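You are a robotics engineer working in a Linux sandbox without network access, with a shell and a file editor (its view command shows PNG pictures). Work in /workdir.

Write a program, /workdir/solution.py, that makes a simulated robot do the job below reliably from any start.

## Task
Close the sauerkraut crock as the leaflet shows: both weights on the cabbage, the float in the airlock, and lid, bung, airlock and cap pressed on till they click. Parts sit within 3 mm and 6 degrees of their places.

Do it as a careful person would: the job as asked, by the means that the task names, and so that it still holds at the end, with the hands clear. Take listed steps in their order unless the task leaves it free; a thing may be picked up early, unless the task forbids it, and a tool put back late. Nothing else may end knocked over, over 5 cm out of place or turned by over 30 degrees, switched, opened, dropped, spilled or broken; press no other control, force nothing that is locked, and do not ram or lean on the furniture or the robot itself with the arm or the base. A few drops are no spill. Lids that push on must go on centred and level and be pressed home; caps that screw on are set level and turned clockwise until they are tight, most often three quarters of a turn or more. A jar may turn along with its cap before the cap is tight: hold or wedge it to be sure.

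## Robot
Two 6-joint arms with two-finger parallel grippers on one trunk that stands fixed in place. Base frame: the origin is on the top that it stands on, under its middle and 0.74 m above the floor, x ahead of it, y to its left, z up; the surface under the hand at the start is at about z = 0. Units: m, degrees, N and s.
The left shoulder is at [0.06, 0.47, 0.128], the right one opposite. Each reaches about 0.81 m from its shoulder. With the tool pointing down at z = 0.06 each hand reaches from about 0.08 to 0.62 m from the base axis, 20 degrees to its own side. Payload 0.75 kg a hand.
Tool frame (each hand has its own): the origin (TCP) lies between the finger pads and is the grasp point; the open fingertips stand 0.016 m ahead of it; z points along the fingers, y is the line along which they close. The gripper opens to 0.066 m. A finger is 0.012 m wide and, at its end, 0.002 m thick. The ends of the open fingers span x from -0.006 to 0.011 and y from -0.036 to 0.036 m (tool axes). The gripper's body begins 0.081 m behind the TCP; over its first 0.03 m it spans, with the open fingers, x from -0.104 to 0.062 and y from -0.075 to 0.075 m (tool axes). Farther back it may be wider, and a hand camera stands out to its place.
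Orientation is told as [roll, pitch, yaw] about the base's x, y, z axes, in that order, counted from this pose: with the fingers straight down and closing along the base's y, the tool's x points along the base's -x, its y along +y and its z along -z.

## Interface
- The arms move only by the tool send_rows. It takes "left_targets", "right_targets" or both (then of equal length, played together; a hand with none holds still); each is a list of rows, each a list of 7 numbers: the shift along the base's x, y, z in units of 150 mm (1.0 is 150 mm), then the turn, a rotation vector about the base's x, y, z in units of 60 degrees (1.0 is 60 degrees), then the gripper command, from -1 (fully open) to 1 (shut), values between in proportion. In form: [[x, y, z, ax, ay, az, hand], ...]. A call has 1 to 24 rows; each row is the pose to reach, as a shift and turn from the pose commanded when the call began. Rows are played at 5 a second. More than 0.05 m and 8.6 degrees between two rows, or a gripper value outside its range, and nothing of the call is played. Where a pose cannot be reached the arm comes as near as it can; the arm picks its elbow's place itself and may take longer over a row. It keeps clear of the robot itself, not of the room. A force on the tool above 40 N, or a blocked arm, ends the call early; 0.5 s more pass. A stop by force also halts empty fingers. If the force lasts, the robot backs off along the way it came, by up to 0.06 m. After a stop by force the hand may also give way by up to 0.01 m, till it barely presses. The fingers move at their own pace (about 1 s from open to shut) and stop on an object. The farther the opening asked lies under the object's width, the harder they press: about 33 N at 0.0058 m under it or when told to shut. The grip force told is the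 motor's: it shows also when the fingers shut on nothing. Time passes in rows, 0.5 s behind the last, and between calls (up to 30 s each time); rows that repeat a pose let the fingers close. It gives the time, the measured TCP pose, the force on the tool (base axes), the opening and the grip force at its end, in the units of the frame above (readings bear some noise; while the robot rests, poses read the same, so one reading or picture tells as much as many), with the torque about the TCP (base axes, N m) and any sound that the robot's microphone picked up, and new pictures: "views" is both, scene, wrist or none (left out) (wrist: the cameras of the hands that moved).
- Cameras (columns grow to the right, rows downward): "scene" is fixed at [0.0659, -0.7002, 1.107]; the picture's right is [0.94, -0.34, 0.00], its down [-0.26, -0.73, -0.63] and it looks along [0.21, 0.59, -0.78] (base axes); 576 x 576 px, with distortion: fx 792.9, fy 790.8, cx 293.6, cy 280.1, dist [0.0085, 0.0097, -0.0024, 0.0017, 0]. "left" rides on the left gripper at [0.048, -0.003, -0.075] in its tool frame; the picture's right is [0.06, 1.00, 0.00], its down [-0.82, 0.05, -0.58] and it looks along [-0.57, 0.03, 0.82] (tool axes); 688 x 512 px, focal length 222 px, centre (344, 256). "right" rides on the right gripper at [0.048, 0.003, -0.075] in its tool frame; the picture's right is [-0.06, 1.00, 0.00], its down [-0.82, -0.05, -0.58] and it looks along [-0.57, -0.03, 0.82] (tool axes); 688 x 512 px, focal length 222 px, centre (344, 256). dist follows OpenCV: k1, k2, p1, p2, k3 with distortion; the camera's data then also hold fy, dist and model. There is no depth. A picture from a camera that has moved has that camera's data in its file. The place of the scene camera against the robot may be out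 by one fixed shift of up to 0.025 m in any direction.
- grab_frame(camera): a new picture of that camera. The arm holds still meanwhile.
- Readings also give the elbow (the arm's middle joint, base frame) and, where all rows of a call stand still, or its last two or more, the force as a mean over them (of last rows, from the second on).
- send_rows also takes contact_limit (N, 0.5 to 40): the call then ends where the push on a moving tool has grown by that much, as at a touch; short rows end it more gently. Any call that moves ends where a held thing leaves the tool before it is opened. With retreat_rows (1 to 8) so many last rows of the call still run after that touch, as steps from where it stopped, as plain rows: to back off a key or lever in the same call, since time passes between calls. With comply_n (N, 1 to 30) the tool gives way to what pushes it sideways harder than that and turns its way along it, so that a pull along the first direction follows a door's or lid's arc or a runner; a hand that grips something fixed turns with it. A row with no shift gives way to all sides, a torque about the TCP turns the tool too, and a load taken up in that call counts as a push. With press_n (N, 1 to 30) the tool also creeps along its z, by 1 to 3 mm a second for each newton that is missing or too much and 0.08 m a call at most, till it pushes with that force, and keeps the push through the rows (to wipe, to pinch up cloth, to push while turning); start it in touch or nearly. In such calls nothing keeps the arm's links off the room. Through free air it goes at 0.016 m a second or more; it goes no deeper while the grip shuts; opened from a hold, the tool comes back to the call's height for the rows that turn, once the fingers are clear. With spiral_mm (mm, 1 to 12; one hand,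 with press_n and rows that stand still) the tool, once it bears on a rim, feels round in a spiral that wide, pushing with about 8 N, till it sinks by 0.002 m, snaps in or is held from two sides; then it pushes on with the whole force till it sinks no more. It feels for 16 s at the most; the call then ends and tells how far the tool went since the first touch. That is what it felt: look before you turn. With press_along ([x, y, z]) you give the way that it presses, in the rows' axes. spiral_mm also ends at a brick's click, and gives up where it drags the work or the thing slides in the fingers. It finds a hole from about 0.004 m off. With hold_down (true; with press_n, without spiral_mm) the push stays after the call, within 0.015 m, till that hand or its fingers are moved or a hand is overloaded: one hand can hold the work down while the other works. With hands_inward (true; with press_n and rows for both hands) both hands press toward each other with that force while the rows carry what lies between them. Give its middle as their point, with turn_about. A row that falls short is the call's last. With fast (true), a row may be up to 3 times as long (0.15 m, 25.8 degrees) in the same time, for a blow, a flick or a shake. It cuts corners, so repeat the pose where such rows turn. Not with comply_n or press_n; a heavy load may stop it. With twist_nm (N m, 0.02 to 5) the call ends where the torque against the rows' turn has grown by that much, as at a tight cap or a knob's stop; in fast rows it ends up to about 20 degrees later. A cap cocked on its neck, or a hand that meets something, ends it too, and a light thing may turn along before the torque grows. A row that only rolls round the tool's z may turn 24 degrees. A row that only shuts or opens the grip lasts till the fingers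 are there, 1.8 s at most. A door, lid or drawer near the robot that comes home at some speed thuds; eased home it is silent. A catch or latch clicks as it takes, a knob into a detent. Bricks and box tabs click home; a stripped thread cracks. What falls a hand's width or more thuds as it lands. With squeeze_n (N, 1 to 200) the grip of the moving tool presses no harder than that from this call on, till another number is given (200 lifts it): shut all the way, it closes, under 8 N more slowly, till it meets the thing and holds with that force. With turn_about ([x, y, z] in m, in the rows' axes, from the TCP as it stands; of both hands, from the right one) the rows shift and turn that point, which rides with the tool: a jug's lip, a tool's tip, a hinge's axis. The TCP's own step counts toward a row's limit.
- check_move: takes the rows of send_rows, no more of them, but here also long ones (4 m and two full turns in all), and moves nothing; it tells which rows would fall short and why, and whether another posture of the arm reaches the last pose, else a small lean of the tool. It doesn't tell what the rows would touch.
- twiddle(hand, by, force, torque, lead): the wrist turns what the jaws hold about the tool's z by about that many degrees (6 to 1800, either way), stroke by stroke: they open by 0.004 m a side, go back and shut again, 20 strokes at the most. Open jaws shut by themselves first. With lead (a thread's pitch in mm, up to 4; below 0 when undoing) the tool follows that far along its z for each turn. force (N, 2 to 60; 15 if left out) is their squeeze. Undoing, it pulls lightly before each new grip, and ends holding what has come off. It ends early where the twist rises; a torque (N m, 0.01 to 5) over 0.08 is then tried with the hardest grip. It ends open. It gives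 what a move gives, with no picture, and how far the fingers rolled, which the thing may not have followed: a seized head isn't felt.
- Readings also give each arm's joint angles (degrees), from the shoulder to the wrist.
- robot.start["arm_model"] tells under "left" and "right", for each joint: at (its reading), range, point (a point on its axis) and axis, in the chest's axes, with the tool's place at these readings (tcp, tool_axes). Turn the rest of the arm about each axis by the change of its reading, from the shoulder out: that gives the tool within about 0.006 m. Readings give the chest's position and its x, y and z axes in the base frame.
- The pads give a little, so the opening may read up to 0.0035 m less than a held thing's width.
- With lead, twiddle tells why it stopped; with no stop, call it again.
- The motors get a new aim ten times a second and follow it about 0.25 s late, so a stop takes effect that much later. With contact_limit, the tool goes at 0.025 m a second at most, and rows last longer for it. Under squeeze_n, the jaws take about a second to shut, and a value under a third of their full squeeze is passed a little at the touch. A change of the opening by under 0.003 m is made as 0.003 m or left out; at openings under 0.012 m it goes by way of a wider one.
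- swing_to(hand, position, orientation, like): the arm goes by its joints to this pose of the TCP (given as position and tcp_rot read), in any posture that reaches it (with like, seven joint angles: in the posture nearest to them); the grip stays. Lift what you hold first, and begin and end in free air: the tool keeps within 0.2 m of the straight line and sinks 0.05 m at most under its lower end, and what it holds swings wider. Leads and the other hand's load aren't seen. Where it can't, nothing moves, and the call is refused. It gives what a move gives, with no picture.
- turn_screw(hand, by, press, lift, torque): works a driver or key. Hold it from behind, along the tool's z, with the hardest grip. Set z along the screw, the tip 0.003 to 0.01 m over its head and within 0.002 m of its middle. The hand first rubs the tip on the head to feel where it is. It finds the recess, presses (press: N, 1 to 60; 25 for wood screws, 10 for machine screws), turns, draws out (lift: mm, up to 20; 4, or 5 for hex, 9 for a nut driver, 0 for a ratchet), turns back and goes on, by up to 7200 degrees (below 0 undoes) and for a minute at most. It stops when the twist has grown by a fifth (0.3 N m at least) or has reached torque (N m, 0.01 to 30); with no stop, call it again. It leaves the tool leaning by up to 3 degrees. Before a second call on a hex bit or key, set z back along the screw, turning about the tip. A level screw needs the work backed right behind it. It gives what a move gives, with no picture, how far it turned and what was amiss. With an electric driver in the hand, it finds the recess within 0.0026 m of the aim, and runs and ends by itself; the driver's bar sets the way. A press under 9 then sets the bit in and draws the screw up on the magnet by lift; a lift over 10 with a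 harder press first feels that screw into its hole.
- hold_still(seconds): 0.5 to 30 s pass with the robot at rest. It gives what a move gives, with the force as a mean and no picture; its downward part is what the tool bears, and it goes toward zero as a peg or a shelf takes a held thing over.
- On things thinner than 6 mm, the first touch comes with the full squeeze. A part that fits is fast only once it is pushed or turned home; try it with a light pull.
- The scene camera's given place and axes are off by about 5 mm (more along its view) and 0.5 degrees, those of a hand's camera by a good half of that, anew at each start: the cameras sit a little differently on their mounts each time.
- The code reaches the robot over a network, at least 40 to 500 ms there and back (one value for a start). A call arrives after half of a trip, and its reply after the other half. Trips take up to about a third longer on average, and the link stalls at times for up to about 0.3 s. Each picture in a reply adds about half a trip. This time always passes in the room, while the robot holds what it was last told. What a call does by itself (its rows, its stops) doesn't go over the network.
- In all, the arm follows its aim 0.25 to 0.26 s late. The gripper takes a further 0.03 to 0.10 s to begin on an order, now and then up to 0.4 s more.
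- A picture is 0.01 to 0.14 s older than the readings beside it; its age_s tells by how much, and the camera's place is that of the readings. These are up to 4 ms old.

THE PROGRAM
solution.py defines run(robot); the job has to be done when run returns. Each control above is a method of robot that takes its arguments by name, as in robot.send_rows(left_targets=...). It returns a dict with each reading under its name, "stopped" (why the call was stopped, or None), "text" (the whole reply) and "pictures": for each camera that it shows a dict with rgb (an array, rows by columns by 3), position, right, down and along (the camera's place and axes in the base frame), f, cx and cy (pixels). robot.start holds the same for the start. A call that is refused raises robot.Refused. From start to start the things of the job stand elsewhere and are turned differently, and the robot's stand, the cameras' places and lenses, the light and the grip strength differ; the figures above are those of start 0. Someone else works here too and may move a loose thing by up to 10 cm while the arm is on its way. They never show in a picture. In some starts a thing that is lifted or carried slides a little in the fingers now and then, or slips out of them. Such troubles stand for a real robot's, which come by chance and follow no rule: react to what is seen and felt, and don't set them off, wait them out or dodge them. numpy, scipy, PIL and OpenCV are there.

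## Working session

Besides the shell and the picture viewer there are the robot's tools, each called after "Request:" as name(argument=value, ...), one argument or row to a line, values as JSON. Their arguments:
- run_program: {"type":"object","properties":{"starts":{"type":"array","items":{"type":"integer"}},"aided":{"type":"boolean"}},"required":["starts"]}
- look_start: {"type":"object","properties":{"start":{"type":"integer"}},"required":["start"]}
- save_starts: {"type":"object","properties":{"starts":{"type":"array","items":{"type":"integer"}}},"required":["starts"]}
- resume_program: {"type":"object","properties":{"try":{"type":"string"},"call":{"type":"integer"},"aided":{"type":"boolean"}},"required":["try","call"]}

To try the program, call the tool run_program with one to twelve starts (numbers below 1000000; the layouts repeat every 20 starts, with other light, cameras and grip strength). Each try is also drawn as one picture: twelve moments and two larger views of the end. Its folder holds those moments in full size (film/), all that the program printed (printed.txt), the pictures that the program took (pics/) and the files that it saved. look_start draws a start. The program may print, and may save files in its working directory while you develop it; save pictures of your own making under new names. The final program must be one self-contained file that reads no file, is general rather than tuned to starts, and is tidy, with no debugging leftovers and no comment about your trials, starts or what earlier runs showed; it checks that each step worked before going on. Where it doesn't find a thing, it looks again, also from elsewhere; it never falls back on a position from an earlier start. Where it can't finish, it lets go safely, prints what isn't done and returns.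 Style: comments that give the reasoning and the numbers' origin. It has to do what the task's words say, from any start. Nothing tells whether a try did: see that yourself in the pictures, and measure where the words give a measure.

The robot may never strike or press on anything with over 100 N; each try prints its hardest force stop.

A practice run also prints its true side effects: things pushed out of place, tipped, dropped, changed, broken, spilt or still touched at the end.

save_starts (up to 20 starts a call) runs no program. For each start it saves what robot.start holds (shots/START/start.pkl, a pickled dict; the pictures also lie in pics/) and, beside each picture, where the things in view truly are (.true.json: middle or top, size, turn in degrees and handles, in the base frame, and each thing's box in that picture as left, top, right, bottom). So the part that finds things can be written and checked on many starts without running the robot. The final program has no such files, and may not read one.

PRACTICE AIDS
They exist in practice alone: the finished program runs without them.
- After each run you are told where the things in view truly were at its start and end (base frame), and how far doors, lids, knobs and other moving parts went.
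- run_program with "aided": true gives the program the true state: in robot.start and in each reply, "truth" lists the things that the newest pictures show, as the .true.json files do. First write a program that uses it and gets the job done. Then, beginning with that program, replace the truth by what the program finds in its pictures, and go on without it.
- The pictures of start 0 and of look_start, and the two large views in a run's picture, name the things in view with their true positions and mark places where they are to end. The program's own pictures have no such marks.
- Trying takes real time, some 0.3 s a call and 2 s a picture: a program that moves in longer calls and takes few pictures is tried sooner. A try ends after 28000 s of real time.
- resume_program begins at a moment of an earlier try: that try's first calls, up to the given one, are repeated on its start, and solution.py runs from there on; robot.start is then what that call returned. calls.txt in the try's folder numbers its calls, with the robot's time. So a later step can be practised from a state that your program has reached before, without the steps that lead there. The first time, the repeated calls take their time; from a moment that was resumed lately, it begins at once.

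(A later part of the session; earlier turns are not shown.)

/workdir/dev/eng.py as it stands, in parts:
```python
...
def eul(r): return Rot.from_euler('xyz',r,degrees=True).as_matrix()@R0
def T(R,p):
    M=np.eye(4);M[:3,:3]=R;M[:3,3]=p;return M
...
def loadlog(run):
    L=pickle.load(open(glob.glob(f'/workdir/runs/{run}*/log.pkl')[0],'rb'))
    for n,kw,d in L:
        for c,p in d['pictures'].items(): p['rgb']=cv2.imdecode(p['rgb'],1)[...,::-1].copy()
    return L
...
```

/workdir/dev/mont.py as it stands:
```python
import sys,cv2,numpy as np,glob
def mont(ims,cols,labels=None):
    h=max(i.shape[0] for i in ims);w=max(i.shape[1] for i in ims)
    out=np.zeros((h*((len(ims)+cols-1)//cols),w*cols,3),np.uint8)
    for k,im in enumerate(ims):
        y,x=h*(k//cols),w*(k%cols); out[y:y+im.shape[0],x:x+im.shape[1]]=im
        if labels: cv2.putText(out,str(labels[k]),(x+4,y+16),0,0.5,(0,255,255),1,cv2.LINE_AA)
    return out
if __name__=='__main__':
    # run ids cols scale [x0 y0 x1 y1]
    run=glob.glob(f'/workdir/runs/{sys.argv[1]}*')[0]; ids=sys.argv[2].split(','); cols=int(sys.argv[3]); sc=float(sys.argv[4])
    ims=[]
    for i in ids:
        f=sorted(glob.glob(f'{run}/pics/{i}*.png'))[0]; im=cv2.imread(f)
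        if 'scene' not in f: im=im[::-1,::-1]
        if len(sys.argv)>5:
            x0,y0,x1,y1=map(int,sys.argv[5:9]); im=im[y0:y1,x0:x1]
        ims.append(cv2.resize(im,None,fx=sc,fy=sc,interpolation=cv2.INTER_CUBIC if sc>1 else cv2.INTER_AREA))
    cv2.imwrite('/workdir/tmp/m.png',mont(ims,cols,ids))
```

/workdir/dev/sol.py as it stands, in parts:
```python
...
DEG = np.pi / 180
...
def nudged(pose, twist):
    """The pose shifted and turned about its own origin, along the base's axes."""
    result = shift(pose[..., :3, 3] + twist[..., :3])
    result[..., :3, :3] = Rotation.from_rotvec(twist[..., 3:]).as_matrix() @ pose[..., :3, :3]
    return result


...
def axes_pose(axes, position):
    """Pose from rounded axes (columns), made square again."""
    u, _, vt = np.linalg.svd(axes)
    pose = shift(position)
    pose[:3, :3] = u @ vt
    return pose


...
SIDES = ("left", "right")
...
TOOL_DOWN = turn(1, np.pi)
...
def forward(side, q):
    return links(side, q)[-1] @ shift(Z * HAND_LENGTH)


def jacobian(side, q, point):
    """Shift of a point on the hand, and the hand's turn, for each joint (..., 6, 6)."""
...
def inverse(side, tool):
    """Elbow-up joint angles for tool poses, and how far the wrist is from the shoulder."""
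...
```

```bash
cd /workdir/dev; cat src/50_arm.py src/60_plan.py
```

```text
# ---------------------------------------------------------------------------
# Moving.
# ---------------------------------------------------------------------------
class Setback(Exception):
    """A step went wrong in a way that another attempt may mend."""


# Friction lets each joint rest this far behind its aim (measured from the readings
# after moves either way).  Leading the aim by as much lands the tool where it is wanted.
DEAD_BAND = np.array([0.3, 0.42, 0.5, 0.35, 0.28, 0.35]) * DEG
# The longest row: a little under the interface's 0.05 m and 8.6 degrees.
ROW = np.array([0.042, 7.2 * DEG])
ROW_UNITS = np.repeat([0.15, 60 * DEG], 3)


def length_of(twist):
    """How far a twist shifts, and how far it turns."""
    return np.stack([norm(twist[..., :3], axis=-1), norm(twist[..., 3:], axis=-1)], -1)


def densely(path, step):
    """Joint angles along straight legs through the path, at most a step apart."""
    legs = [np.linspace(start, end, 2 + int(abs(end - start).max() / step))[1:] for start, end in zip(path, path[1:])]
    return np.vstack([path[0], *legs])


class Arm:
    def __init__(self, robot, world, side):
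        self.robot, self.world, self.side = robot, world, side
        self.read(robot.start)
        self.aim = self.q  # the joint angles that the motors are aiming at
        self.grip = -1.0
        self.load = None  # the part in the fingers
        self.in_hand = None  # its pose in the tool frame
        self.clicks = 0

    def read(self, reply):
        turned = Rotation.from_euler("xyz", reply[self.side + "_tcp_rot"], degrees=True).as_matrix()
        self.q = inverse(self.side, axes_pose(turned, reply[self.side + "_position"]) @ TOOL_DOWN)[0]
        self.gap = reply[self.side + "_finger_gap"]
        self.force = np.array(reply[self.side + "_force"])

    @property
    def tool(self):
        return self.world.tool(self.side, self.q)

    def send(self, aims, **options):
        """Play joint aims as rows.  Returns why the robot stopped early, if it did."""
        for first in range(0, len(aims), 24):
            batch = np.array(aims[first:first + 24])
            rows = between(forward(self.side, self.aim), forward(self.side, batch)) / ROW_UNITS
            rows = np.c_[rows, np.full(len(rows), self.grip)]
            reply = self.robot.send_rows(**{self.side + "_targets": rows.tolist()}, views="none", **options)
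            self.read(reply)
            self.clicks += "click" in reply["text"].lower()
            # After a stop the robot counts from where the tool is.
            self.aim = self.q if reply["stopped"] else batch[-1]
            if reply["stopped"]:
                return reply["stopped"]
        return None

    def follow(self, path, pace=1.0, rest=1):
        """Move along a path of joint angles, easing in and out, at this share of the top speed."""
        path = densely([self.q, *path], 0.25 * DEG)
        leads = [np.clip(self.aim - self.q, -DEAD_BAND, DEAD_BAND)]
        for step in np.diff(path, axis=0):
            leads.append(np.clip(leads[-1] + 20 * step, -DEAD_BAND, DEAD_BAND))
        aims = np.vstack([self.aim, (path + leads)[1:]])
        poses = forward(self.side, aims)
        progress = np.r_[0, np.cumsum((length_of(between(poses[:-1], poses[1:])) / ROW).max(1) + 1e-9)]
        share = np.linspace(0, 1, 2 + int(1.5 * progress[-1] / pace))[1:]
        marks = np.r_[3 * share**2 - 2 * share**3, np.ones(rest)] * progress[-1]
        stopped = self.send(np.stack([np.interp(marks, progress, joint) for joint in aims.T], 1))
        if stopped:
            raise Setback(f"the {self.side} arm was stopped: {stopped}")

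    def reckon_sag(self):
        """In free air, a lag beyond the dead band is sag; the next moves allow for it."""
        self.aim = self.q + np.clip(self.aim - self.q, -DEAD_BAND, DEAD_BAND)

    def line_to(self, tool):
        """Joint angles along the straight way to a pose."""
        step = between(self.tool, tool)
        shares = np.linspace(0, 1, 2 + int((length_of(step) / [0.01, 3 * DEG]).max()))[1:]
        return list(np.clip(self.world.joints(self.side, nudged(self.tool, np.outer(shares, step)))[0],
                            Q_LOW - 5 * DEG, Q_HIGH + 3 * DEG))

    def miss(self, tool):
        return length_of(between(self.tool, tool))

    def glide(self, tool, pace=0.4, within=None):
        """Move straight to a pose through free air, and correct until the tool is within this distance."""
        for _ in range(4 if within else 1):
            self.follow(self.line_to(tool), pace)
            if self.miss(tool)[0] > 0.012:
                raise Setback(f"the {self.side} hand met something on its way")
            self.reckon_sag()
            if within and (self.miss(tool) < [within, within / 0.1]).all():
                break

    def set_gap(self, gap):
        """Open or shut the fingers to this gap (0 grips with the full force)."""
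        self.grip = float(np.clip(1 - 2 * gap / OPEN_GAP, -1, 1))
        self.send([self.aim] * 3)


# ---------------------------------------------------------------------------
# Planning: which hand takes a part how, and by which way it gets there.
# ---------------------------------------------------------------------------
# The spot on the pads that bears on a part, and how far the pads' corners reach beyond it.
PAD = FINGER_MIDDLE + Z * 0.012
PAD_AHEAD, PAD_ASIDE = FINGER_TIP - PAD[2], 5.5 * MM
# For each part: the width that is gripped, the height down to which the fingertips may
# go (2 to 3 mm above what lies below them), and the gap to come with.
Hold = namedtuple("Hold", "width lowest opening")
HOLDS = {WEIGHT: Hold(12 * MM, 17.5 * MM, 36 * MM), LID: Hold(46 * MM, 22.5 * MM, OPEN_GAP),
         BUNG: Hold(36 * MM, 16 * MM, 60 * MM), CUP: Hold(37 * MM, 46 * MM, 60 * MM),
         FLOAT: Hold(23 * MM, 22 * MM, 50 * MM), CAP: Hold(44 * MM, 3 * MM, OPEN_GAP)}
SPINS = turn(2, np.arange(-180, 180, 10) * DEG)
HOVER = 0.05
# The arms' stands reach this far to the sides; beyond them there may be a wall.
SIDE_ROOM = 0.6
# The mast between the arms, as (x, y, z, radius).
MAST = np.array([(-0.2 * z, 0, z, 0.05) for z in np.arange(0, 0.5, 0.04)])
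FINGER_BALLS, HAND_BALLS = 12, len(hand_balls(0))

Plan = namedtuple("Plan", "cost arm grasp goal")


def grasps(shape, upright):
    """Tool poses in the part's frame, at every lean about the line on which the fingers close."""
    leans = np.arange(-50, 51, 10) if upright else np.r_[np.arange(30, 151, 7.5), -np.arange(30, 151, 7.5)]
    leans = leans * DEG
    heights = HOLDS[shape].lowest + PAD_AHEAD * abs(np.cos(leans)) + PAD_ASIDE * abs(np.sin(leans))
    poses = aimed(np.outer(heights, Z) + shape.middle * Y, 0, leans) @ shift(-PAD)
    if shape.round:
        return poses
    return np.vstack([poses, shift(shape.middle) @ turn(2, np.pi) @ shift(-shape.middle) @ poses])


class Planner:
    def __init__(self, world, arms):
        self.world, self.arms = world, arms

    def other(self, arm):
        return self.arms[1 - self.arms.index(arm)]

    def parked(self, arm):
        """Out at the arm's own side, high enough to be over everything, looking across the table."""
        out = np.sign(SHOULDER[arm.side][1])
        return self.world.joints(arm.side, aimed([0.32, out * 0.45, 0.29], -out * 70 * DEG, 0))[0]

    def room_for(self, points, but=()):
        """Distance from points to the table and to all that stands on it.

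        What stands on the unknown patches is taken to be 3 cm high at their edge and to
        rise from there as steeply as the leaflet does."""
        aside = self.world.room_at(points)
        room = np.minimum(points[..., 2], np.maximum(aside, (points[..., 2] - 0.03 + 2 * aside) / np.sqrt(5)))
        for part in self.world.parts:
            if part not in but:
                room = np.minimum(room, part.shape.distance(carry(inv(part.pose), points)))
        return room

    def clearance(self, arm, q, gap, other_q, but=()):
        """The least room around the arm.  All but the fingers' ends count as 5 mm thicker."""
        centres, radii = self.world.balls(arm.side, q, gap)
        radii = radii + 5 * MM * (np.arange(len(radii)) >= FINGER_BALLS)
        room = SIDE_ROOM + 5 * MM - abs(centres[..., 1])
        room[..., :HAND_BALLS] = np.minimum(room[..., :HAND_BALLS], self.room_for(centres[..., :HAND_BALLS, :], but))
        others, sizes = self.world.balls(self.other(arm).side, other_q, OPEN_GAP)
        for centre, size in zip(np.vstack([others[FINGER_BALLS:], MAST[:, :3]]), np.r_[sizes[FINGER_BALLS:], MAST[:, 3]]):
            room = np.minimum(room, norm(centres - centre, axis=-1) - size)
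        return (room - radii).min(-1)

    def effort(self, arm, tools, gap, but=(), rise=HOVER):
        """How awkward it is to come down to these tool poses; infinite where it can't be done."""
        q, span = self.world.joints(arm.side, np.stack([tools, raised(tools, rise)]))
        spare = np.minimum(q - Q_LOW, Q_HIGH - q).min((0, -1))
        stretch = FULL_REACH - span.max(0)
        possible = (spare > 0) & (stretch > 0.01)
        room = np.full(possible.shape, -1.0)
        room[possible] = self.clearance(arm, q[:, possible], gap, self.parked(self.other(arm)), but).min(0)
        # The forearm's roll is the softest joint, so the tool should lean in the arm's plane.
        cost = (0.02 / np.maximum(stretch, 0.01) + np.exp(-spare / (5 * DEG)) + 3 * np.sin(q[0, ..., 3]) ** 2
                + 0.05 * q[0, ..., 5] ** 2 + lean_of(tools @ TOOL_DOWN) ** 2 + 3 * np.exp(-np.maximum(room, 0) / 0.004))
        return np.where(room > 0, cost, np.inf)

    def options(self, part, pose, goals):
        """For each goal, the best plan to take the part from this pose to there."""
        shape, hold = part.shape, HOLDS[part.shape]
        spins = SPINS if shape.round else np.eye(4)[None]
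        choices = grasps(shape, upright=lean_of(pose) < 0.5)
        plans = [Plan(np.inf, None, None, goal) for goal in goals]
        for arm in self.arms:
            picks = pose @ spins[:, None] @ choices
            # Jaws that aren't level would meet a lying part one before the other.
            taking = self.effort(arm, picks, hold.opening, [part]) + 1000 * picks[..., 2, 1] ** 2
            useful = np.flatnonzero(taking.min(0) < 50)
            if not len(useful):
                continue
            for k, goal in enumerate(goals):
                puts = goal @ spins[:, None] @ choices[useful]
                putting = self.effort(arm, puts, hold.width + 8 * MM, [part]) + 1000 * puts[..., 2, 1] ** 2
                costs = taking.min(0)[useful] + putting.min(0)
                best = useful[costs.argmin()]
                if costs.min() < min(plans[k].cost, 50):
                    plans[k] = Plan(costs.min(), arm, spins[taking[:, best].argmin()] @ choices[best], goal)
        return plans

    def route(self, arm, end):
        """Joint angles for a way up, across and down: the lowest with room to spare."""
        ends = np.array([arm.q, end])
        tools = self.world.tool(arm.side, ends)
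        far = norm(tools[0, :3, 3] - tools[1, :3, 3]) > 0.08
        best = None
        for height in ([] if far else [0.0]) + [0.17, 0.21, 0.25, 0.29, 0.33]:
            tops = shift(np.outer(np.maximum(height - tools[:, 2, 3], 0), Z)) @ tools
            path = [ends[0], *np.clip(self.world.joints(arm.side, tops)[0], Q_LOW, Q_HIGH), ends[1]]
            q = densely(path, 2 * DEG)
            room = self.clearance(arm, q, arm.gap, self.other(arm).q)
            along = self.world.tool(arm.side, q)
            if arm.load:
                outline = carry(along @ arm.in_hand, np.vstack(arm.load.shape.pieces)[::3])
                room = np.minimum(room, self.room_for(outline).min(-1))
            # Near its ends the way can't have more room than they have.
            gone = norm(along[:, None, :3, 3] - tools[:, :3, 3], axis=-1)
            shortfall = (np.minimum(0.03, (room[[0, -1]] + 0.25 * gone).min(1)) - room).max()
            if best is None or shortfall < best[0] - 2 * MM:
                best = shortfall, room.min(), path
            if shortfall < 3 * MM:
                break
        return best[2][1:]
```

```bash
cd /workdir/dev; cat src/70_job.py; cat w_log.py w_e3.py; cat build.sh
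```

```text
# ---------------------------------------------------------------------------
# The job.
# ---------------------------------------------------------------------------
# The leaflet's order, each part with what it goes on and its height over that.
Step = namedtuple("Step", "shape support height")
STEPS = [Step(WEIGHT, CROCK, CABBAGE), Step(WEIGHT, CROCK, CABBAGE), Step(LID, CROCK, 127 * MM),
         Step(BUNG, LID, 22 * MM), Step(CUP, BUNG, 4 * MM), Step(FLOAT, CUP, 25 * MM), Step(CAP, CUP, 64 * MM)]
# Poses of the left hand for the first look round, as (x, y, z, heading, lean); the right
# hand's are their mirror images.  They cover the table and turn every wrist joint.
SURVEY = [(0.25, 0.22, 0.28, -15, 12), (0.38, 0.2, 0.27, -125, 0), (0.22, 0.1, 0.28, 35, -10),
          (0.36, 0.22, 0.27, 110, 8), (0.34, 0.3, 0.28, -95, 20)]


class Job:
    def __init__(self, robot):
        self.robot = robot
        self.world = World()
        self.arms = [Arm(robot, self.world, side) for side in SIDES]
        self.planner = Planner(self.world, self.arms)
        self.stack = []  # the crock and what has been fitted to it

    # -- looking ------------------------------------------------------------

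    def view_of(self, arm, picture):
        view = View(arm.side, picture, arm.gap)
        arm.q = view.q  # steadier than the tool's own reading
        if self.world.seat_support[arm.side] < 0.95 and arm.grip == -1 and not arm.load:
            self.world.find_fingers(view)
        self.world.aim(view)
        other = self.planner.other(arm)
        view.mask_robot(*self.world.balls(other.side, other.q, other.gap))
        return view

    def picture(self, arm):
        return self.view_of(arm, self.robot.grab_frame(camera=arm.side)["pictures"][arm.side])

    def look_round(self, arm):
        """Pictures from each of the survey poses; the arm ends parked."""
        out = np.sign(SHOULDER[arm.side][1])
        views = []
        for x, y, z, heading, lean in SURVEY:
            self.travel(arm, self.world.joints(arm.side, aimed([x, out * y, z], out * heading * DEG, lean * DEG))[0])
            views.append(self.picture(arm))
        self.park(arm)
        return views + [self.picture(arm)]

    def survey(self):
        """Find the parts, calibrate both arms on them and map the rest of the table."""
        world = self.world
        views = [self.view_of(arm, self.robot.start["pictures"][arm.side]) for arm in self.arms]
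        for arm in self.arms:
            self.park(arm)
        for arm in self.arms:
            views += self.look_round(arm)
        for view in views:
            world.learn_tint(view)
        # The big parts come first: with the arms calibrated on them the small ones are told more surely.
        for shape in (CROCK, LID, WEIGHT, WEIGHT, CAP, BUNG, FLOAT, CUP):
            for place in world.discover(views, shape, RESTS[shape][:1])[:1]:
                part = world.add(shape, level(place[0][2].pose, shape))
                for _, view, result in place if shape in (CROCK, LID) else place[:1]:
                    world.record(view, part, result)
                world.solve()
        for view in views:
            world.aim(view)
            world.update(view, [part for part in world.parts if not any(q is view.q for _, q, _, _ in part.sightings)])
        for view in views:
            world.aim(view)
            world.map_table(view)
        self.stack = [part for part in world.parts if part.shape is CROCK]

    def refit_load(self, arm, view):
        """See how the part lies in the fingers now: it may have slid."""
        shape, guess = arm.load.shape, view.tool @ arm.in_hand
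        pads = view.tool @ shift(PAD)
        results = []
        for slide, shifts, turns in ((4, (1, 0.5, 1), (1, 1.5, 1)), (20, (5, 1, 5), (3, 10, 5))):
            prior = belief(guess, pads, np.array(shifts) * MM, np.array(turns) * DEG)
            results.append(fit(view, shape, guess, prior, [], slide))
        if not any(map(convincing, results)):
            raise Setback(f"the {shape.name} doesn't show in the fingers")
        near, far = (result.support if convincing(result) else 0 for result in results)
        best = results[int(far > near + 0.03)]
        arm.in_hand = inv(view.tool) @ best.pose
        view.carried = [(shape, best.pose)]
        return best

    def look(self, arm, *wanted):
        """Take a picture and bring everything in it up to date.  Returns whether the wanted parts show."""
        world, view = self.world, self.picture(arm)
        if arm.load:
            self.refit_load(arm, view)
        for part in wanted:
            spread = STACKED if part in self.stack[1:] else NUDGED
            here, nearby = world.track(view, part), world.track(view, part, spread)
            if nearby and nearby.support > (here.support + 0.08 if here else 0):
                world.move(part, nearby.pose if spread is STACKED else level(nearby.pose, part.shape), spread)
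        results = world.update(view, world.parts)
        return all(results[part] for part in wanted)

    # -- moving -------------------------------------------------------------

    def travel(self, arm, q):
        arm.follow(self.planner.route(arm, q), pace=0.8 if arm.load else 1.0, rest=2)
        arm.reckon_sag()

    def go_to(self, arm, tool):
        self.park(self.planner.other(arm))
        self.travel(arm, np.clip(self.world.joints(arm.side, tool)[0], Q_LOW, Q_HIGH))

    def park(self, arm):
        if abs(arm.q - self.planner.parked(arm)).max() > 6 * DEG:
            self.travel(arm, self.planner.parked(arm))

    # -- handling -----------------------------------------------------------

    def take(self, part, plan):
        arm, hold = plan.arm, HOLDS[part.shape]
        arm.set_gap(hold.opening)
        self.go_to(arm, raised(part.pose @ plan.grasp, HOVER))
        if not self.look(arm, part):
            raise Setback(f"the {part.shape.name} isn't where it was")
        arm.glide(raised(part.pose @ plan.grasp, 0.025), within=1.5 * MM)
        self.look(arm, part)
        arm.glide(part.pose @ plan.grasp, within=0.8 * MM)
        self.look(arm, part)
        arm.set_gap(0)
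        arm.load, arm.in_hand = part, inv(arm.tool) @ part.pose
        self.world.lift(part)
        self.look(arm)
        arm.glide(raised(arm.tool, HOVER))
        self.look(arm)

    def over(self, arm, goal, height):
        """The tool pose that holds the load this high over the goal, turned as the goal allows."""
        return raised(goal, height) @ inv(arm.in_hand)

    def best_spin(self, arm, goal):
        """The goal, turned about a round part's axis so that the arm reaches it best."""
        if not arm.load.shape.round:
            return goal
        tools = goal @ SPINS @ inv(arm.in_hand)
        costs = self.planner.effort(arm, tools, arm.gap + 8 * MM) + 1000 * tools[:, 2, 1] ** 2
        if not np.isfinite(costs.min()):
            raise Setback(f"the {arm.load.shape.name} can't be put down as it is held")
        return goal @ SPINS[costs.argmin()]

    def let_go(self, arm, spread):
        part = arm.load
        part.restart(arm.tool @ arm.in_hand, spread)
        arm.load = None
        self.world.parts.append(part)
        self.world.solve()
        arm.set_gap(min(HOLDS[part.shape].width + 10 * MM, OPEN_GAP))


def level(pose, shape):
    """The pose of a part on the table, set right by the way of lying that it is nearest to."""
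    rest = min(RESTS[shape], key=lambda rest: abs(lean_of(rest) - lean_of(pose)))
    turned = pose[:3, :3] @ rest[:3, :3].T
    yaw = np.arctan2(pose[1, 2], pose[0, 2]) if abs(rest[2, 2]) < 0.9 else np.arctan2(turned[1, 0], turned[0, 0])
    return shift(carry(pose, shape.middle) * [1, 1, 0]) @ turn(2, yaw) @ rest

import pickle, time, traceback
np.set_printoptions(precision=1,suppress=True,linewidth=200)
NM={CROCK:'sauerkraut crock',WEIGHT:'crock weight',LID:'crock lid',BUNG:'rubber bung',CUP:'airlock cup',FLOAT:'airlock float',CAP:'airlock cap'}
def centre(shape,pose): return carry(pose,[0,.0315,.0153]) if shape is WEIGHT else carry(pose,shape.middle)
class Rec:
    def __init__(s,robot):
        s.r=robot;s.start=robot.start;s.Refused=robot.Refused;s.log=[];s.truth=[];s.last=robot.start;s.rec('start',{},robot.start)
    def rec(s,name,kw,rep):
        d={k:v for k,v in rep.items() if k!='pictures'}
        d['pictures']={c:dict(p) for c,p in rep.get('pictures',{}).items()}
        for c,p in d['pictures'].items(): p['rgb']=cv2.imencode('.png',np.ascontiguousarray(p['rgb'][...,::-1]),[cv2.IMWRITE_PNG_COMPRESSION,1])[1]
        s.log.append((name,kw,d))
        if 'time_s' in rep: s.last=rep
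        if rep.get('truth') and d['pictures']:
            names={t['name'] for t in rep['truth']};s.truth=rep['truth']+[t for t in s.truth if t['name'] not in names]
        ex=[l for l in rep['text'].split('\n') if name!='grab_frame' and name!='start' and not l.startswith(('left_','right_','time_s','chest','left joints','right joints','truth'))]
        if ex or rep.get('stopped'): print(f'  [{len(s.log)-1}] {name}:',rep.get('stopped'),ex)
    def __getattr__(s,name):
        def f(**kw):
            rep=getattr(s.r,name)(**kw);s.rec(name,kw,rep);return rep
        return f
    def err(s,shape,pose):
        c=centre(shape,pose);T=[t for t in s.truth if t['name']==NM[shape]]
        if not T: return ''
        t=min(T,key=lambda t:norm(c-t['centre']));return f"err{(c-t['centre'])*1e3} tilt {lean_of(pose)/DEG:.1f}/{t['tilt']}"
    def save(s): pickle.dump(s.log,open('log.pkl','wb'))
def fmt(tw): return f'{tw[:3]*1e3}mm {tw[3:]/DEG}deg'
_look=Job.look
def look(self,arm,*wanted):
    before=arm.in_hand;r=_look(self,arm,*wanted);R=self.robot;s=f'[{len(R.log)-1}] t{R.last["time_s"]:.0f} look {arm.side[0]} {r} gap {arm.gap*1e3:.1f}'
    for p in wanted: s+=f' | {p.shape.name} {R.err(p.shape,p.pose)}'
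    if arm.load: s+=f' | held {arm.load.shape.name} {R.err(arm.load.shape,arm.tool@arm.in_hand)} sup {self._sup:.2f} slid {fmt(to_twist(inv(before)@arm.in_hand))}'
    print(s);return r
Job.look=look
_refit=Job.refit_load
def refit(self,arm,view):
    self._sup=0;r=_refit(self,arm,view);self._sup=r.support;return r
Job.refit_load=refit
_glide=Arm.glide
def glide(self,tool,*a,**k):
    n=len(self.robot.log);_glide(self,tool,*a,**k);print(f'   glide x{len(self.robot.log)-n} miss {fmt(between(tool,self.tool))} F{self.force}')
Arm.glide=glide
def report(job):
    for p in job.world.parts: print('  ',p.shape.name,np.round(p.middle*1e3),len(p.sightings),job.robot.err(p.shape,p.pose))
    e=job.world.errors;sd=np.sqrt(np.diag(job.world.covariance))
    for s in SIDES:
        i=UNKNOWNS[s];print('  ',s,'dq',np.round(e[i][:6]/DEG,2).tolist(),'sd',np.round(sd[i][:6]/DEG,2).tolist(),'mount',fmt(e[i][6:12]),'base',e[i][12:]*1e3,round(job.world.seat_support[s],2))
STATES={}
_update=World.update
def update(self,view,parts):
    r=_update(self,view,parts)
    if hasattr(view,'call'): STATES[view.call]=dict(side=view.side,pose=view.pose,tool=view.tool,gap=view.gap,masked=np.packbits(view.masked),things=[(p.shape.name,p.pose,r.get(p) and (r[p].support,r[p].seen)) for p in self.parts],carried=[(s.name,p) for s,p in view.carried])
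    return r
World.update=update
_view_of=Job.view_of
def view_of(self,arm,picture):
    v=_view_of(self,arm,picture);v.call=(len(self.robot.log)-1,arm.side);return v
Job.view_of=view_of
_save=Rec.save
def save(s): _save(s);pickle.dump(STATES,open('states.pkl','wb'))
Rec.save=save

def probe(job,arm,n,step=0.003):
    t0=arm.tool;a0=forward(arm.side,arm.aim);c0=arm.clicks
    for k in range(1,n+1):
        st=arm.send([inverse(arm.side,raised(a0,-step*k))[0]]*2)
        print(f'   probe {k*step*1e3:.0f} moved {fmt(between(t0,arm.tool))} F{arm.force} lag{(arm.aim-arm.q)/DEG} gap {arm.gap*1e3:.1f}')
        if st or arm.clicks>c0 or arm.force[2]>32: break
    arm.send([inverse(arm.side,a0)[0]]*3) if not st else 0
def run(robot):
    R=Rec(robot);job=Job(R);W=job.world
    try:
        t=time.process_time();job.survey();print('survey cpu',time.process_time()-t,R.last['time_s']);report(job)
        crock=job.stack[0];first=None
        for step in STEPS:
            part=[p for p in W.parts if p.shape is step.shape and p not in job.stack][0]
            sup=[p for p in job.stack if p.shape is step.support][0]
            base=shift(sup.pose[:3,3]+Z*step.height)
            goals=base@SPINS[::2] if step.shape is WEIGHT else base[None]
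            if step.shape is WEIGHT and first is not None: goals=(first@turn(2,np.pi))[None]
            plan=min(job.planner.options(part,part.pose,goals),key=lambda p:p.cost);arm=plan.arm
            print('==',step.shape.name,arm.side,plan.cost,lean_of(plan.grasp@TOOL_DOWN)/DEG)
            if step.shape is WEIGHT: first=plan.goal
            job.take(part,plan)
            goal=job.best_spin(arm,plan.goal);rel=inv(shift(sup.pose[:3,3]))@goal
            G=lambda:shift(sup.pose[:3,3])@rel
            hs={WEIGHT:(.055,.04,.006,0),LID:(.04,.014,.002),BUNG:(.04,.019,.002),CUP:(.05,.027,.004),FLOAT:(.085,.057,.033),CAP:(.04,.018,.004)}[step.shape]
            job.go_to(arm,job.over(arm,G(),hs[0]));job.look(arm,sup)
            for h in hs[1:]:
                try: arm.glide(job.over(arm,G(),h),within=.5*MM if h==hs[1] else None,pace=.2)
                except Setback as e: print('setback',e)
                job.look(arm,sup)
            if step.shape not in(FLOAT,): probe(job,arm,2 if step.shape is WEIGHT else 22);job.look(arm,sup)
            job.let_go(arm,STACKED);job.stack.append(part)
            arm.glide(raised(arm.tool,.04));job.look(arm,sup,part)
            print('   rel',fmt(to_twist(inv(shift(sup.pose[:3,3]))@part.pose)))
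        for a in job.arms: job.park(a);job.look(a)
        report(job)
    except Exception: traceback.print_exc();print(traceback.format_exc())
    finally: R.save()
#!/bin/bash
cd /workdir/dev; cat src/*.py > sol.py
if [ "$1" = final ]; then cp sol.py ../solution.py; elif [ -n "$1" ]; then cat sol.py "$@" > ../solution.py; fi
```

View /workdir/start0/pics/000_scene.png

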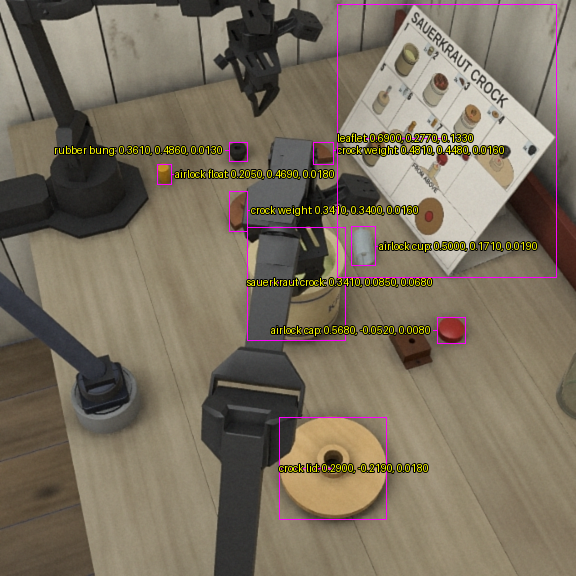

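```bash
cd /workdir; ls; ls runs runs/005*; cat dev/tl.py dev/ov.py dev/replay.py dev/k6.py dev/w_e4.py; cat runs/005*/printed.txt | head -120
```

```text
dev
pics
runs
shots
solution.py
start0
tmp
runs:
002_start14
003_start13
004_start4
005_start4
006_start4
007_start4
008_start4

runs/005_start4:
calls.txt
film
film.png
log.pkl
pics
printed.txt
solution.py
from sol import *
import sol,pickle,json,time,eng,glob,sys
from mont import mont
np.set_printoptions(precision=2,suppress=True,linewidth=200)
NM={CROCK:'sauerkraut crock',WEIGHT:'crock weight',LID:'crock lid',BUNG:'rubber bung',CUP:'airlock cup',FLOAT:'airlock float',CAP:'airlock cap'}
def centre(shape,pose): return carry(pose,[0,.0315,.0153]) if shape is WEIGHT else carry(pose,shape.middle)
def terr(shape,pose,truth):
    c=centre(shape,pose);T=[np.array(t['centre']) for t in truth if t['name']==NM[shape]]
    return min((c-t for t in T),key=norm)*1e3 if T else np.full(3,np.nan)
def draw(view,things,scale=1,others=()):
    im=cv2.resize(view.rgb[...,::-1],None,fx=scale,fy=scale,interpolation=cv2.INTER_CUBIC)
    for sh,p in things:
        _,px,_=view.visible_edges(sh,p,[t for t in things if t[1] is not p])
        for x,y in (px+.5)*scale-.5: cv2.circle(im,(int(round(x)),int(round(y))),0 if scale<2 else 1,(255,0,255),-1)
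    return np.ascontiguousarray(im[::-1,::-1])
# python3 ov.py RUN calls cols scale [x0 y0 x1 y1]   overlay of the believed state
from tl import *
import os
SH={s.name:s for s in NM}
def states(run):
    f=glob.glob(f'/workdir/runs/{run}*')[0]+'/states.pkl'
    return pickle.load(open(f if os.path.exists(f) else '/workdir/tmp/rp/states.pkl','rb'))
def getview(L,S,i):
    k=[k for k in S if k[0]==i][0];st=S[k];v=View(st['side'],L[i][2]['pictures'][st['side']],st['gap']);v.pose,v.tool=st['pose'],st['tool']
    v.masked=np.unpackbits(st['masked']).reshape(512,688)>0;v.carried=[(SH[n],p) for n,p in st['carried']]
    return v,[(SH[n],p) for n,p,_ in st['things']]+v.carried
if __name__=='__main__':
    L=eng.loadlog(sys.argv[1]);S=states(sys.argv[1]);sc=float(sys.argv[4]);ims=[];ids=sys.argv[2].split(',')
    for i in ids:
        raw=i.endswith('r');i=int(i.rstrip('r'))
        if any(k[0]==i for k in S): v,th=getview(L,S,i);im=draw(v,[] if raw else th,sc)
        else: im=cv2.resize(list(L[i][2]['pictures'].values())[0]['rgb'][::-1,::-1,::-1],None,fx=sc,fy=sc,interpolation=cv2.INTER_CUBIC)
        if len(sys.argv)>5: x0,y0,x1,y1=[int(int(a)*sc) for a in sys.argv[5:9]];im=im[y0:y1,x0:x1]
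        ims.append(im)
    cv2.imwrite('/workdir/tmp/m.png',mont(ims,int(sys.argv[3]),ids))
# replays a logged run through the current ../solution.py (open loop)
import sys,os,glob,eng
sys.path.insert(0,'/workdir');import solution
run=glob.glob(f'/workdir/runs/{sys.argv[1]}*')[0];L=eng.loadlog(sys.argv[1])
class Fake:
    class Refused(Exception): pass
    def __init__(s): s.start=L[0][2];s.i=0
    def __getattr__(s,name):
        def f(**kw):
            s.i+=1;assert L[s.i][0]==name,(s.i,name,L[s.i][0]);return L[s.i][2]
        return f
os.makedirs('/workdir/tmp/rp',exist_ok=True);os.chdir('/workdir/tmp/rp');solution.run(Fake())
from tl import *
L=eng.loadlog(sys.argv[1]);s=sys.argv[2];a,b=int(sys.argv[3]),int(sys.argv[4])
def rt(d,side): return axes_pose(eng.eul(d[side+'_tcp_rot']),d[side+'_position'])
cmd=rt(L[0][2],s);cmd[:3,:3]=TOOL_DOWN[:3,:3];cmd[2,3]+=.005;pq=inverse(s,rt(L[0][2],s))[0];pc=pq
for i,(n,kw,d) in enumerate(L[1:],1):
    if n=='send_rows' and s+'_targets' in kw:
        r=np.array(kw[s+'_targets'][-1]); cmd=nudged(cmd,np.r_[r[:3]*.15,r[3:6]*np.pi/3])
        if d['stopped']: cmd=rt(d,s)
        qc=inverse(s,cmd)[0];q=inverse(s,rt(d,s))[0];J=jacobian(s,q,forward(s,q)[:3,3])
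        if a<=i<=b: print(i,d['time_s'],len(kw[s+'_targets']),'dc',(qc-pc)/DEG,'dq',(q-pq)/DEG,'lag',(qc-q)/DEG,'tau',(J.T@np.r_[d[s+'_force'],d[s+'_torque']])[:3])
        pq,pc=q,qc
    elif n=='grab_frame' and kw['camera']==s:
        q=View(s,d['pictures'][s],0).q
        if a<=i<=b: print(i,'pic',' '*45,'dq',(q-pq)/DEG)
        pq=q

def run(robot):
    R=Rec(robot);W=World();np.set_printoptions(precision=2)
    try:
        R.start=R.hold_still(seconds=0.5);out={}
        for side in SIDES:
            arm=Arm(R,W,side);arm.grip=1.0 if side=='left' else -1.0
            if side=='left': arm.follow(arm.line_to(raised(arm.tool,.04)))
            base=arm.aim.copy();R.hold_still(seconds=20)
            for j in(0,4):
              for wig in(0,2):
                rec=[]
                for s in np.r_[np.arange(1,13),np.arange(11,-1,-1)]*.1*DEG:
                    a=base+np.eye(6)[j]*s;arm.send([a+np.eye(6)[5]*wig*DEG,a,a])
                    q=np.radians(np.delete(R.last[side+'_joint angles'],2))
                    rec.append((s,between(forward(side,base),forward(side,a)),between(forward(side,base),forward(side,arm.q)),arm.force))
                out[side,j,wig]=rec
        pickle.dump(out,open('sys.pkl','wb'))
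    except Exception: print(traceback.format_exc())
    finally: R.save()
survey cpu 11.911750216 85.7
   crock [330.  25.  68.] 11 err[-0.4 -1.9 -0.4] tilt 0.0/0
   lid [ 234. -207.   18.] 11 err[-2.  -1.6  0.2] tilt 0.1/0
   weight [344. 221.   8.] 6 err[ 1.6 -2.4 -0.6] tilt 0.4/0
   weight [253. 348.   7.] 10 err[ 2.  -0.9 -0.7] tilt 0.6/0
   cap [481.  21.   8.] 4 err[-0.4 -3.  -0.1] tilt 0.0/0
   bung [173.  -3.  13.] 8 err[-1.1 -1.1 -0.1] tilt 0.1/0
   float [477. 174.  18.] 8 err[ 1.  -2.6 -0.1] tilt 0.2/0
   airlock [ 431. -354.   18.] 9 err[-3.  -3.6 -0.6] tilt 90.2/90
   left dq [0.19, 0.28, -0.56, -1.78, -0.46, -3.58] sd [0.17, 0.09, 0.15, 0.04, 0.12, 0.4] mount [ 0.1  1.  -0.4]mm [ 0.2  0.1 -0.1]deg base [-0.4  1.6  0.6] 1.0
   right dq [-0.28, -0.1, 0.2, -0.29, 1.11, 2.15] sd [0.17, 0.08, 0.12, 0.03, 0.1, 0.4] mount [-0.3  1.2 -1.3]mm [-0.1  0.1  0. ]deg base [ 0.1 -1.4 -0.1] 1.0
== weight left 1.0051820315106386 0.0
[35] t102 look l True gap 36.1 | weight err[ 1.5 -2.3 -0.5] tilt 0.5/0
   glide x4 miss [ 0.8 -1.1  0.6]mm [-0.4 -0.3  0. ]deg F[-0.2 -0.7 -3. ]
[40] t107 look l True gap 36.1 | weight err[ 1.4 -2.2 -0.4] tilt 0.7/0
   glide x4 miss [-0.2 -1.2 -0.4]mm [-0.1 -0.1  0.1]deg F[ 5.6 -4.8  1.4]
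[45] t113 look l True gap 36.1 | weight err[ 1.3 -2.1 -0.4] tilt 1.0/0
[47] t115 look l True gap 13.6 | held weight err[ 1.4 -2.4 -0.4] tilt 2.0/0 sup 0.84 slid [-0.4 -0.5 -0.5]mm [ 0.7 -0.8  0.4]deg
   glide x1 miss [-1.4  1.6 -6.3]mm [ 0.7  1.  -0. ]deg F[-0.7  0.5 -6.9]
[49] t117 look l True gap 13.6 | held weight err[ 0.6 -2.4 -0.6] tilt 2.5/1 sup 0.83 slid [ 0.1  0.1 -0.2]mm [ 0.3 -0.2 -0.1]deg
[51] t122 look l True gap 13.6 | crock err[ 0.  -2.  -0.2] tilt 0.0/0 | held weight err[-0.4 -3.1 -0.2] tilt 1.1/1 sup 0.76 slid [ 0.  -0.   0.2]mm [-0.6  0.2  0. ]deg
   glide x4 miss [-1.9  2.   0.4]mm [ 0.2  0.2 -0.1]deg F[ 4.1 -5.5 -2.4]
[56] t128 look l True gap 13.6 | crock err[-0.  -2.  -0.2] tilt 0.0/0 | held weight err[ 0.1 -2.6  0. ] tilt 0.5/2 sup 0.79 slid [0.1 0.  0.6]mm [-0.7  0.   0.1]deg
setback the left hand met something on its way
[58] t131 look l True gap 14.7 | crock err[-0.  -2.  -0.2] tilt 0.1/0 | held weight err[-0.8 -2.3 -0.2] tilt 3.4/8 sup 0.65 slid [-1.1  2.8 -3. ]mm [4.6 3.7 0.5]deg
   glide x1 miss [-0.2  1.2  3.5]mm [-0.2 -0.2  0.1]deg F[ 5.2 -7.6  0.6]
[60] t135 look l True gap 13.6 | crock err[-0.1 -2.  -0.2] tilt 0.1/0 | held weight err[-0.1 -2.6 -0.7] tilt 4.2/6 sup 0.69 slid [-1.  -2.9  1.4]mm [-3.5  2.2 -1. ]deg
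   probe 3 moved [ 0.3  0.6 -0.1]mm [-0.2 -0.1 -0. ]deg F[ 4.9 -7.   3.8] lag[-0.3  0.4  0.4  0.2 -0.5 -0.3] gap 13.6
   probe 6 moved [ 0.   0.4 -0.5]mm [-0.3 -0.7 -0.1]deg F[ 4.7 -7.8  3.5] lag[-0.1  0.7  0.3 -0.2 -0.4 -0.1] gap 13.6
[64] t139 look l True gap 13.6 | crock err[-0.1 -2.  -0.2] tilt 0.1/0 | held weight err[-0.9 -2.9  0.5] tilt 2.4/5 sup 0.81 slid [-0.2  0.8  0.1]mm [ 1.6 -0.3  0.3]deg
   glide x1 miss [-1.2  1.   3.7]mm [-0.4  0.  -0.1]deg F[ 0.2  0.  -3.9]
[67] t143 look l True gap 21.4 | crock err[-0.2 -2.1 -0.1] tilt 0.1/0 | weight err[-0.8 -2.9 -1. ] tilt 0.7/0
   rel [-2.4  0.2 97.7]mm [-0.7 -0.3 18.5]deg
== weight left 3.5814195569964395 19.999999999999993
[71] t152 look l True gap 35.4 | weight err[ 2.  -0.  -0.9] tilt 0.7/0
   glide x4 miss [ 0.1 -1.3  0.5]mm [-0.3 -0.3  0.1]deg F[-0.6  0.8 -3.5]
[76] t157 look l True gap 35.4 | weight err[ 2.1 -0.1 -0.9] tilt 0.8/0
   glide x4 miss [0.4 0.4 0.1]mm [-0.4 -0.1 -0.5]deg F[4.9 0.6 3.4]
[81] t163 look l True gap 35.0 | weight err[ 2.2 -0.1 -0.8] tilt 1.0/0
[83] t165 look l True gap 13.6 | held weight err[ 2.9  0.1 -1. ] tilt 0.6/0 sup 0.68 slid [ 0.3 -1.8  1. ]mm [-1.4 -0.5  0. ]deg
   glide x1 miss [-1.7 -0.8 -2.7]mm [-0.4  0.7  0.1]deg F[-0.4 -0.6 -6.7]
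[85] t167 look l True gap 13.6 | held weight err[ 2.4 -0.   0.8] tilt 3.0/1 sup 0.79 slid [ 0.6 -0.9  1.5]mm [-1.6 -0.5 -0.1]deg
[88] t176 look l True gap 13.6 | crock err[-0.1 -2.2 -0.2] tilt 0.1/0 | held weight err[ 1.  -2.6 -0.2] tilt 1.3/1 sup 0.72 slid [-0.5  0.4 -6. ]mm [1.1 0.7 0.3]deg
   glide x4 miss [-1.9 -0.7 -1.3]mm [-0.2  0.5 -0.1]deg F[ 2.4 -5.   1. ]
[93] t182 look l True gap 13.6 | crock err[-0.1 -2.2 -0.2] tilt 0.1/0 | held weight err[ 0.  -3.  -0.1] tilt 1.6/1 sup 0.77 slid [ 0.5 -0.1 -0.1]mm [-0.4 -1.   0.1]deg
   glide x1 miss [ 2.9  2.4 10.9]mm [-1.  -0.5  0.3]deg F[ 1.8 -0.9  1.3]
Traceback (most recent call last):
  File "solution.py", line 1300, in run
    job.look(arm,sup)
    ~~~~~~~~^^^^^^^^^
  File "solution.py", line 1252, in look
    before=arm.in_hand;r=_look(self,arm,*wanted);R=self.robot;s=f'[{len(R.log)-1}] t{R.last["time_s"]:.0f} look {arm.side[0]} {r} gap {arm.gap*1e3:.1f}'
                         ~~~~~^^^^^^^^^^^^^^^^^^
  File "solution.py", line 1151, in look
    self.refit_load(arm, view)
    ~~~~~~~~~~~~~~~^^^^^^^^^^^
  File "solution.py", line 1259, in refit
    self._sup=0;r=_refit(self,arm,view);self._sup=r.support;return r
                  ~~~~~~^^^^^^^^^^^^^^^
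  File "solution.py", line 1140, in refit_load
    raise Setback(f"the {shape.name} doesn't show in the fingers")
<run_path>.Setback: the weight doesn't show in the fingers
Traceback (most recent call last):
  File "solution.py", line 1300, in run
    job.look(arm,sup)
    ~~~~~~~~^^^^^^^^^
  File "solution.py", line 1252, in look
    before=arm.in_hand;r=_look(self,arm,*wanted);R=self.robot;s=f'[{len(R.log)-1}] t{R.last["time_s"]:.0f} look {arm.side[0]} {r} gap {arm.gap*1e3:.1f}'
                         ~~~~~^^^^^^^^^^^^^^^^^^
  File "solution.py", line 1151, in look
    self.refit_load(arm, view)
    ~~~~~~~~~~~~~~~^^^^^^^^^^^
  File "solution.py", line 1259, in refit
    self._sup=0;r=_refit(self,arm,view);self._sup=r.support;return r
                  ~~~~~~^^^^^^^^^^^^^^^
  File "solution.py", line 1140, in refit_load
    raise Setback(f"the {shape.name} doesn't show in the fingers")
<run_path>.Setback: the weight doesn't show in the fingers
```

```bash
cd /workdir/dev; cat > k7.py <<'E'
from tl import *
def rt(d,side): return axes_pose(eng.eul(d[side+'_tcp_rot']),d[side+'_position'])
def series(run,s):
    L=eng.loadlog(run);out=[]
    cmd=rt(L[0][2],s);cmd[:3,:3]=TOOL_DOWN[:3,:3];cmd[2,3]+=.005
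    for i,(n,kw,d) in enumerate(L[1:],1):
        if n=='send_rows' and s+'_targets' in kw:
            r=np.array(kw[s+'_targets'][-1]); cmd=nudged(cmd,np.r_[r[:3]*.15,r[3:6]*np.pi/3])
            if d['stopped']: cmd=rt(d,s);continue
            qc=inverse(s,cmd)[0];q=inverse(s,rt(d,s))[0];J=jacobian(s,q,forward(s,q)[:3,3])
            out.append((i,qc-q,J.T@np.r_[d[s+'_force'],d[s+'_torque']],q))
    return out
if __name__=='__main__':
  for run in('004','005'):
    for s in SIDES:
        try: o=series(run,s)
        except Exception as e: print(e);continue
        if len(o)<8: continue
        lag=np.array([x[1] for x in o]);tau=np.array([x[2] for x in o])
        print(run,s,len(o))
        for j in range(6):
            p=np.polyfit(lag[:,j],tau[:,j],1);print('  j',j,'K',round(-p[0],1),'off',round(p[1],2),'corr',round(np.corrcoef(lag[:,j],tau[:,j])[0,1],2),'lag range',lag[:,j].min()/DEG,lag[:,j].max()/DEG,'tau',tau[:,j].min().round(2),tau[:,j].max().round(2))
E
python3 k7.py; cat eng.py | sed -n 1,30p; grep -n "def loadlog" -A10 eng.py
```

```text
004 left 115
  j 0 K 26.7 off -0.03 corr -0.48 lag range -0.5710965816520903 0.7035835788939999 tau -0.61 0.83
  j 1 K -15.8 off 0.4 corr 0.2 lag range -1.1395910630947537 0.4673370291964113 tau -1.22 1.68
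  j 2 K 143.0 off -0.3 corr -0.78 lag range -1.2561648697852916 1.1844736790170058 tau -2.55 2.94
  j 3 K -6.4 off -0.04 corr 0.32 lag range -2.8198927995339633 1.3589135778608619 tau -0.44 0.29
  j 4 K -84.2 off 0.91 corr 0.36 lag range -1.7356619844142327 -0.22527373078824722 tau -1.65 2.1
  j 5 K 4.2 off -0.03 corr -0.65 lag range -1.9647695664138716 2.078350911971907 tau -0.12 0.13
004 right 41
  j 0 K -7.8 off 0.04 corr 0.15 lag range -0.6626471715371715 0.4723983715550694 tau -0.34 0.89
  j 1 K -7.3 off 0.3 corr 0.08 lag range -1.36264139501095 0.3623012978626211 tau -1.22 2.11
  j 2 K 143.6 off -0.97 corr -0.89 lag range -2.2550880928908517 0.5275019906782655 tau -2.3 3.55
  j 3 K -13.0 off -0.01 corr 0.62 lag range -1.1344212244918952 1.4060625278945567 tau -0.29 0.56
  j 4 K -89.9 off 0.57 corr 0.53 lag range -1.1132153502460564 0.7679519115687828 tau -1.4 2.63
  j 5 K 4.7 off 0.04 corr -0.7 lag range -0.6893717657031092 1.5736740246586773 tau -0.13 0.13
005 left 54
  j 0 K 25.8 off -0.0 corr -0.32 lag range -0.5331101119011625 0.3914173189862701 tau -0.88 0.75
  j 1 K 66.2 off -0.68 corr -0.51 lag range -1.9241501753217018 1.6450463042780463 tau -9.84 2.53
  j 2 K 135.5 off -0.7 corr -0.78 lag range -1.1572566559269815 1.0344742537129163 tau -5.7 3.91
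  j 3 K 19.6 off 0.02 corr -0.44 lag range -0.7404715328388365 0.5143968036287064 tau -0.37 0.81
  j 4 K 0.9 off -0.38 corr -0.0 lag range -1.4588680658672142 -0.05257766417297883 tau -3.02 2.5
  j 5 K 9.4 off -0.05 corr -0.72 lag range -1.0318711147181858 0.2325501373583021 tau -0.11 0.14
005 right 10
  j 0 K 9.2 off 0.06 corr -0.09 lag range -0.21814508811536937 0.3592949163002002 tau -0.41 0.61
  j 1 K -32.3 off 0.76 corr 0.62 lag range -1.4688560488448374 -0.31614952130101714 tau -0.09 0.84
  j 2 K 407.0 off -1.18 corr -0.8 lag range -0.5553430168683884 0.25638017740833324 tau -2.35 2.53
  j 3 K 29.5 off 0.08 corr -0.47 lag range -0.1882618144165606 0.2247200777873586 tau -0.28 0.3
  j 4 K 260.3 off -1.87 corr -0.56 lag range -0.5277328374633742 -0.08575440082898293 tau -1.65 1.6
  j 5 K 10.3 off 0.07 corr -0.81 lag range -0.13011367433711316 0.943250087654961 tau -0.12 0.12
import pickle, glob, json, numpy as np, cv2
from scipy.spatial.transform import Rotation as Rot
from scipy.optimize import least_squares
from scipy.ndimage import gaussian_filter1d
np.set_printoptions(precision=4,suppress=True,linewidth=170)
R0=np.diag([-1.,1,-1])
def rv(v): return Rot.from_rotvec(v).as_matrix()
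def logr(R): return Rot.from_matrix(R).as_rotvec()
def eul(r): return Rot.from_euler('xyz',r,degrees=True).as_matrix()@R0
def T(R,p):
    M=np.eye(4);M[:3,:3]=R;M[:3,3]=p;return M
inv=np.linalg.inv
def ap(M,P): return P@M[:3,:3].T+M[:3,3]
def loadlog(run):
    L=pickle.load(open(glob.glob(f'/workdir/runs/{run}*/log.pkl')[0],'rb'))
    for n,kw,d in L:
        for c,p in d['pictures'].items(): p['rgb']=cv2.imdecode(p['rgb'],1)[...,::-1].copy()
    return L
class View:
    def __init__(s,p):
        s.rgb=p['rgb'];s.img=p['rgb'].astype(np.float32);s.f=p['f'];s.fy=p.get('fy',p['f']);s.c=np.array([p['cx'],p['cy']])-0.5
        R=np.array([p['right'],p['down'],p['along']]).T;u,_,vt=np.linalg.svd(R);s.pose=T(u@vt,p['position'])
        s.dist=p.get('dist')
        s.dark=cv2.dilate((cv2.GaussianBlur(s.img,(0,0),1).max(2)<55).astype(np.uint8),np.ones((7,7)))
    def proj(s,Pc):
        x=Pc[...,:2]/np.maximum(Pc[...,2:],1e-3)
        if s.dist is not None:
            k1,k2,p1,p2,k3=s.dist;r2=np.minimum((x**2).sum(-1,keepdims=True),4);a,b=x[...,:1],x[...,1:]
            x=x*(1+k1*r2+k2*r2**2)+np.concatenate([2*p1*a*b+p2*(r2+2*a*a),p1*(r2+2*b*b)+2*p2*a*b],-1)
        return x*[s.f,s.fy]+s.c
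14:def loadlog(run):
15-    L=pickle.load(open(glob.glob(f'/workdir/runs/{run}*/log.pkl')[0],'rb'))
16-    for n,kw,d in L:
17-        for c,p in d['pictures'].items(): p['rgb']=cv2.imdecode(p['rgb'],1)[...,::-1].copy()
18-    return L
19-class View:
20-    def __init__(s,p):
21-        s.rgb=p['rgb'];s.img=p['rgb'].astype(np.float32);s.f=p['f'];s.fy=p.get('fy',p['f']);s.c=np.array([p['cx'],p['cy']])-0.5
22-        R=np.array([p['right'],p['down'],p['along']]).T;u,_,vt=np.linalg.svd(R);s.pose=T(u@vt,p['position'])
23-        s.dist=p.get('dist')
24-        s.dark=cv2.dilate((cv2.GaussianBlur(s.img,(0,0),1).max(2)<55).astype(np.uint8),np.ones((7,7)))
```

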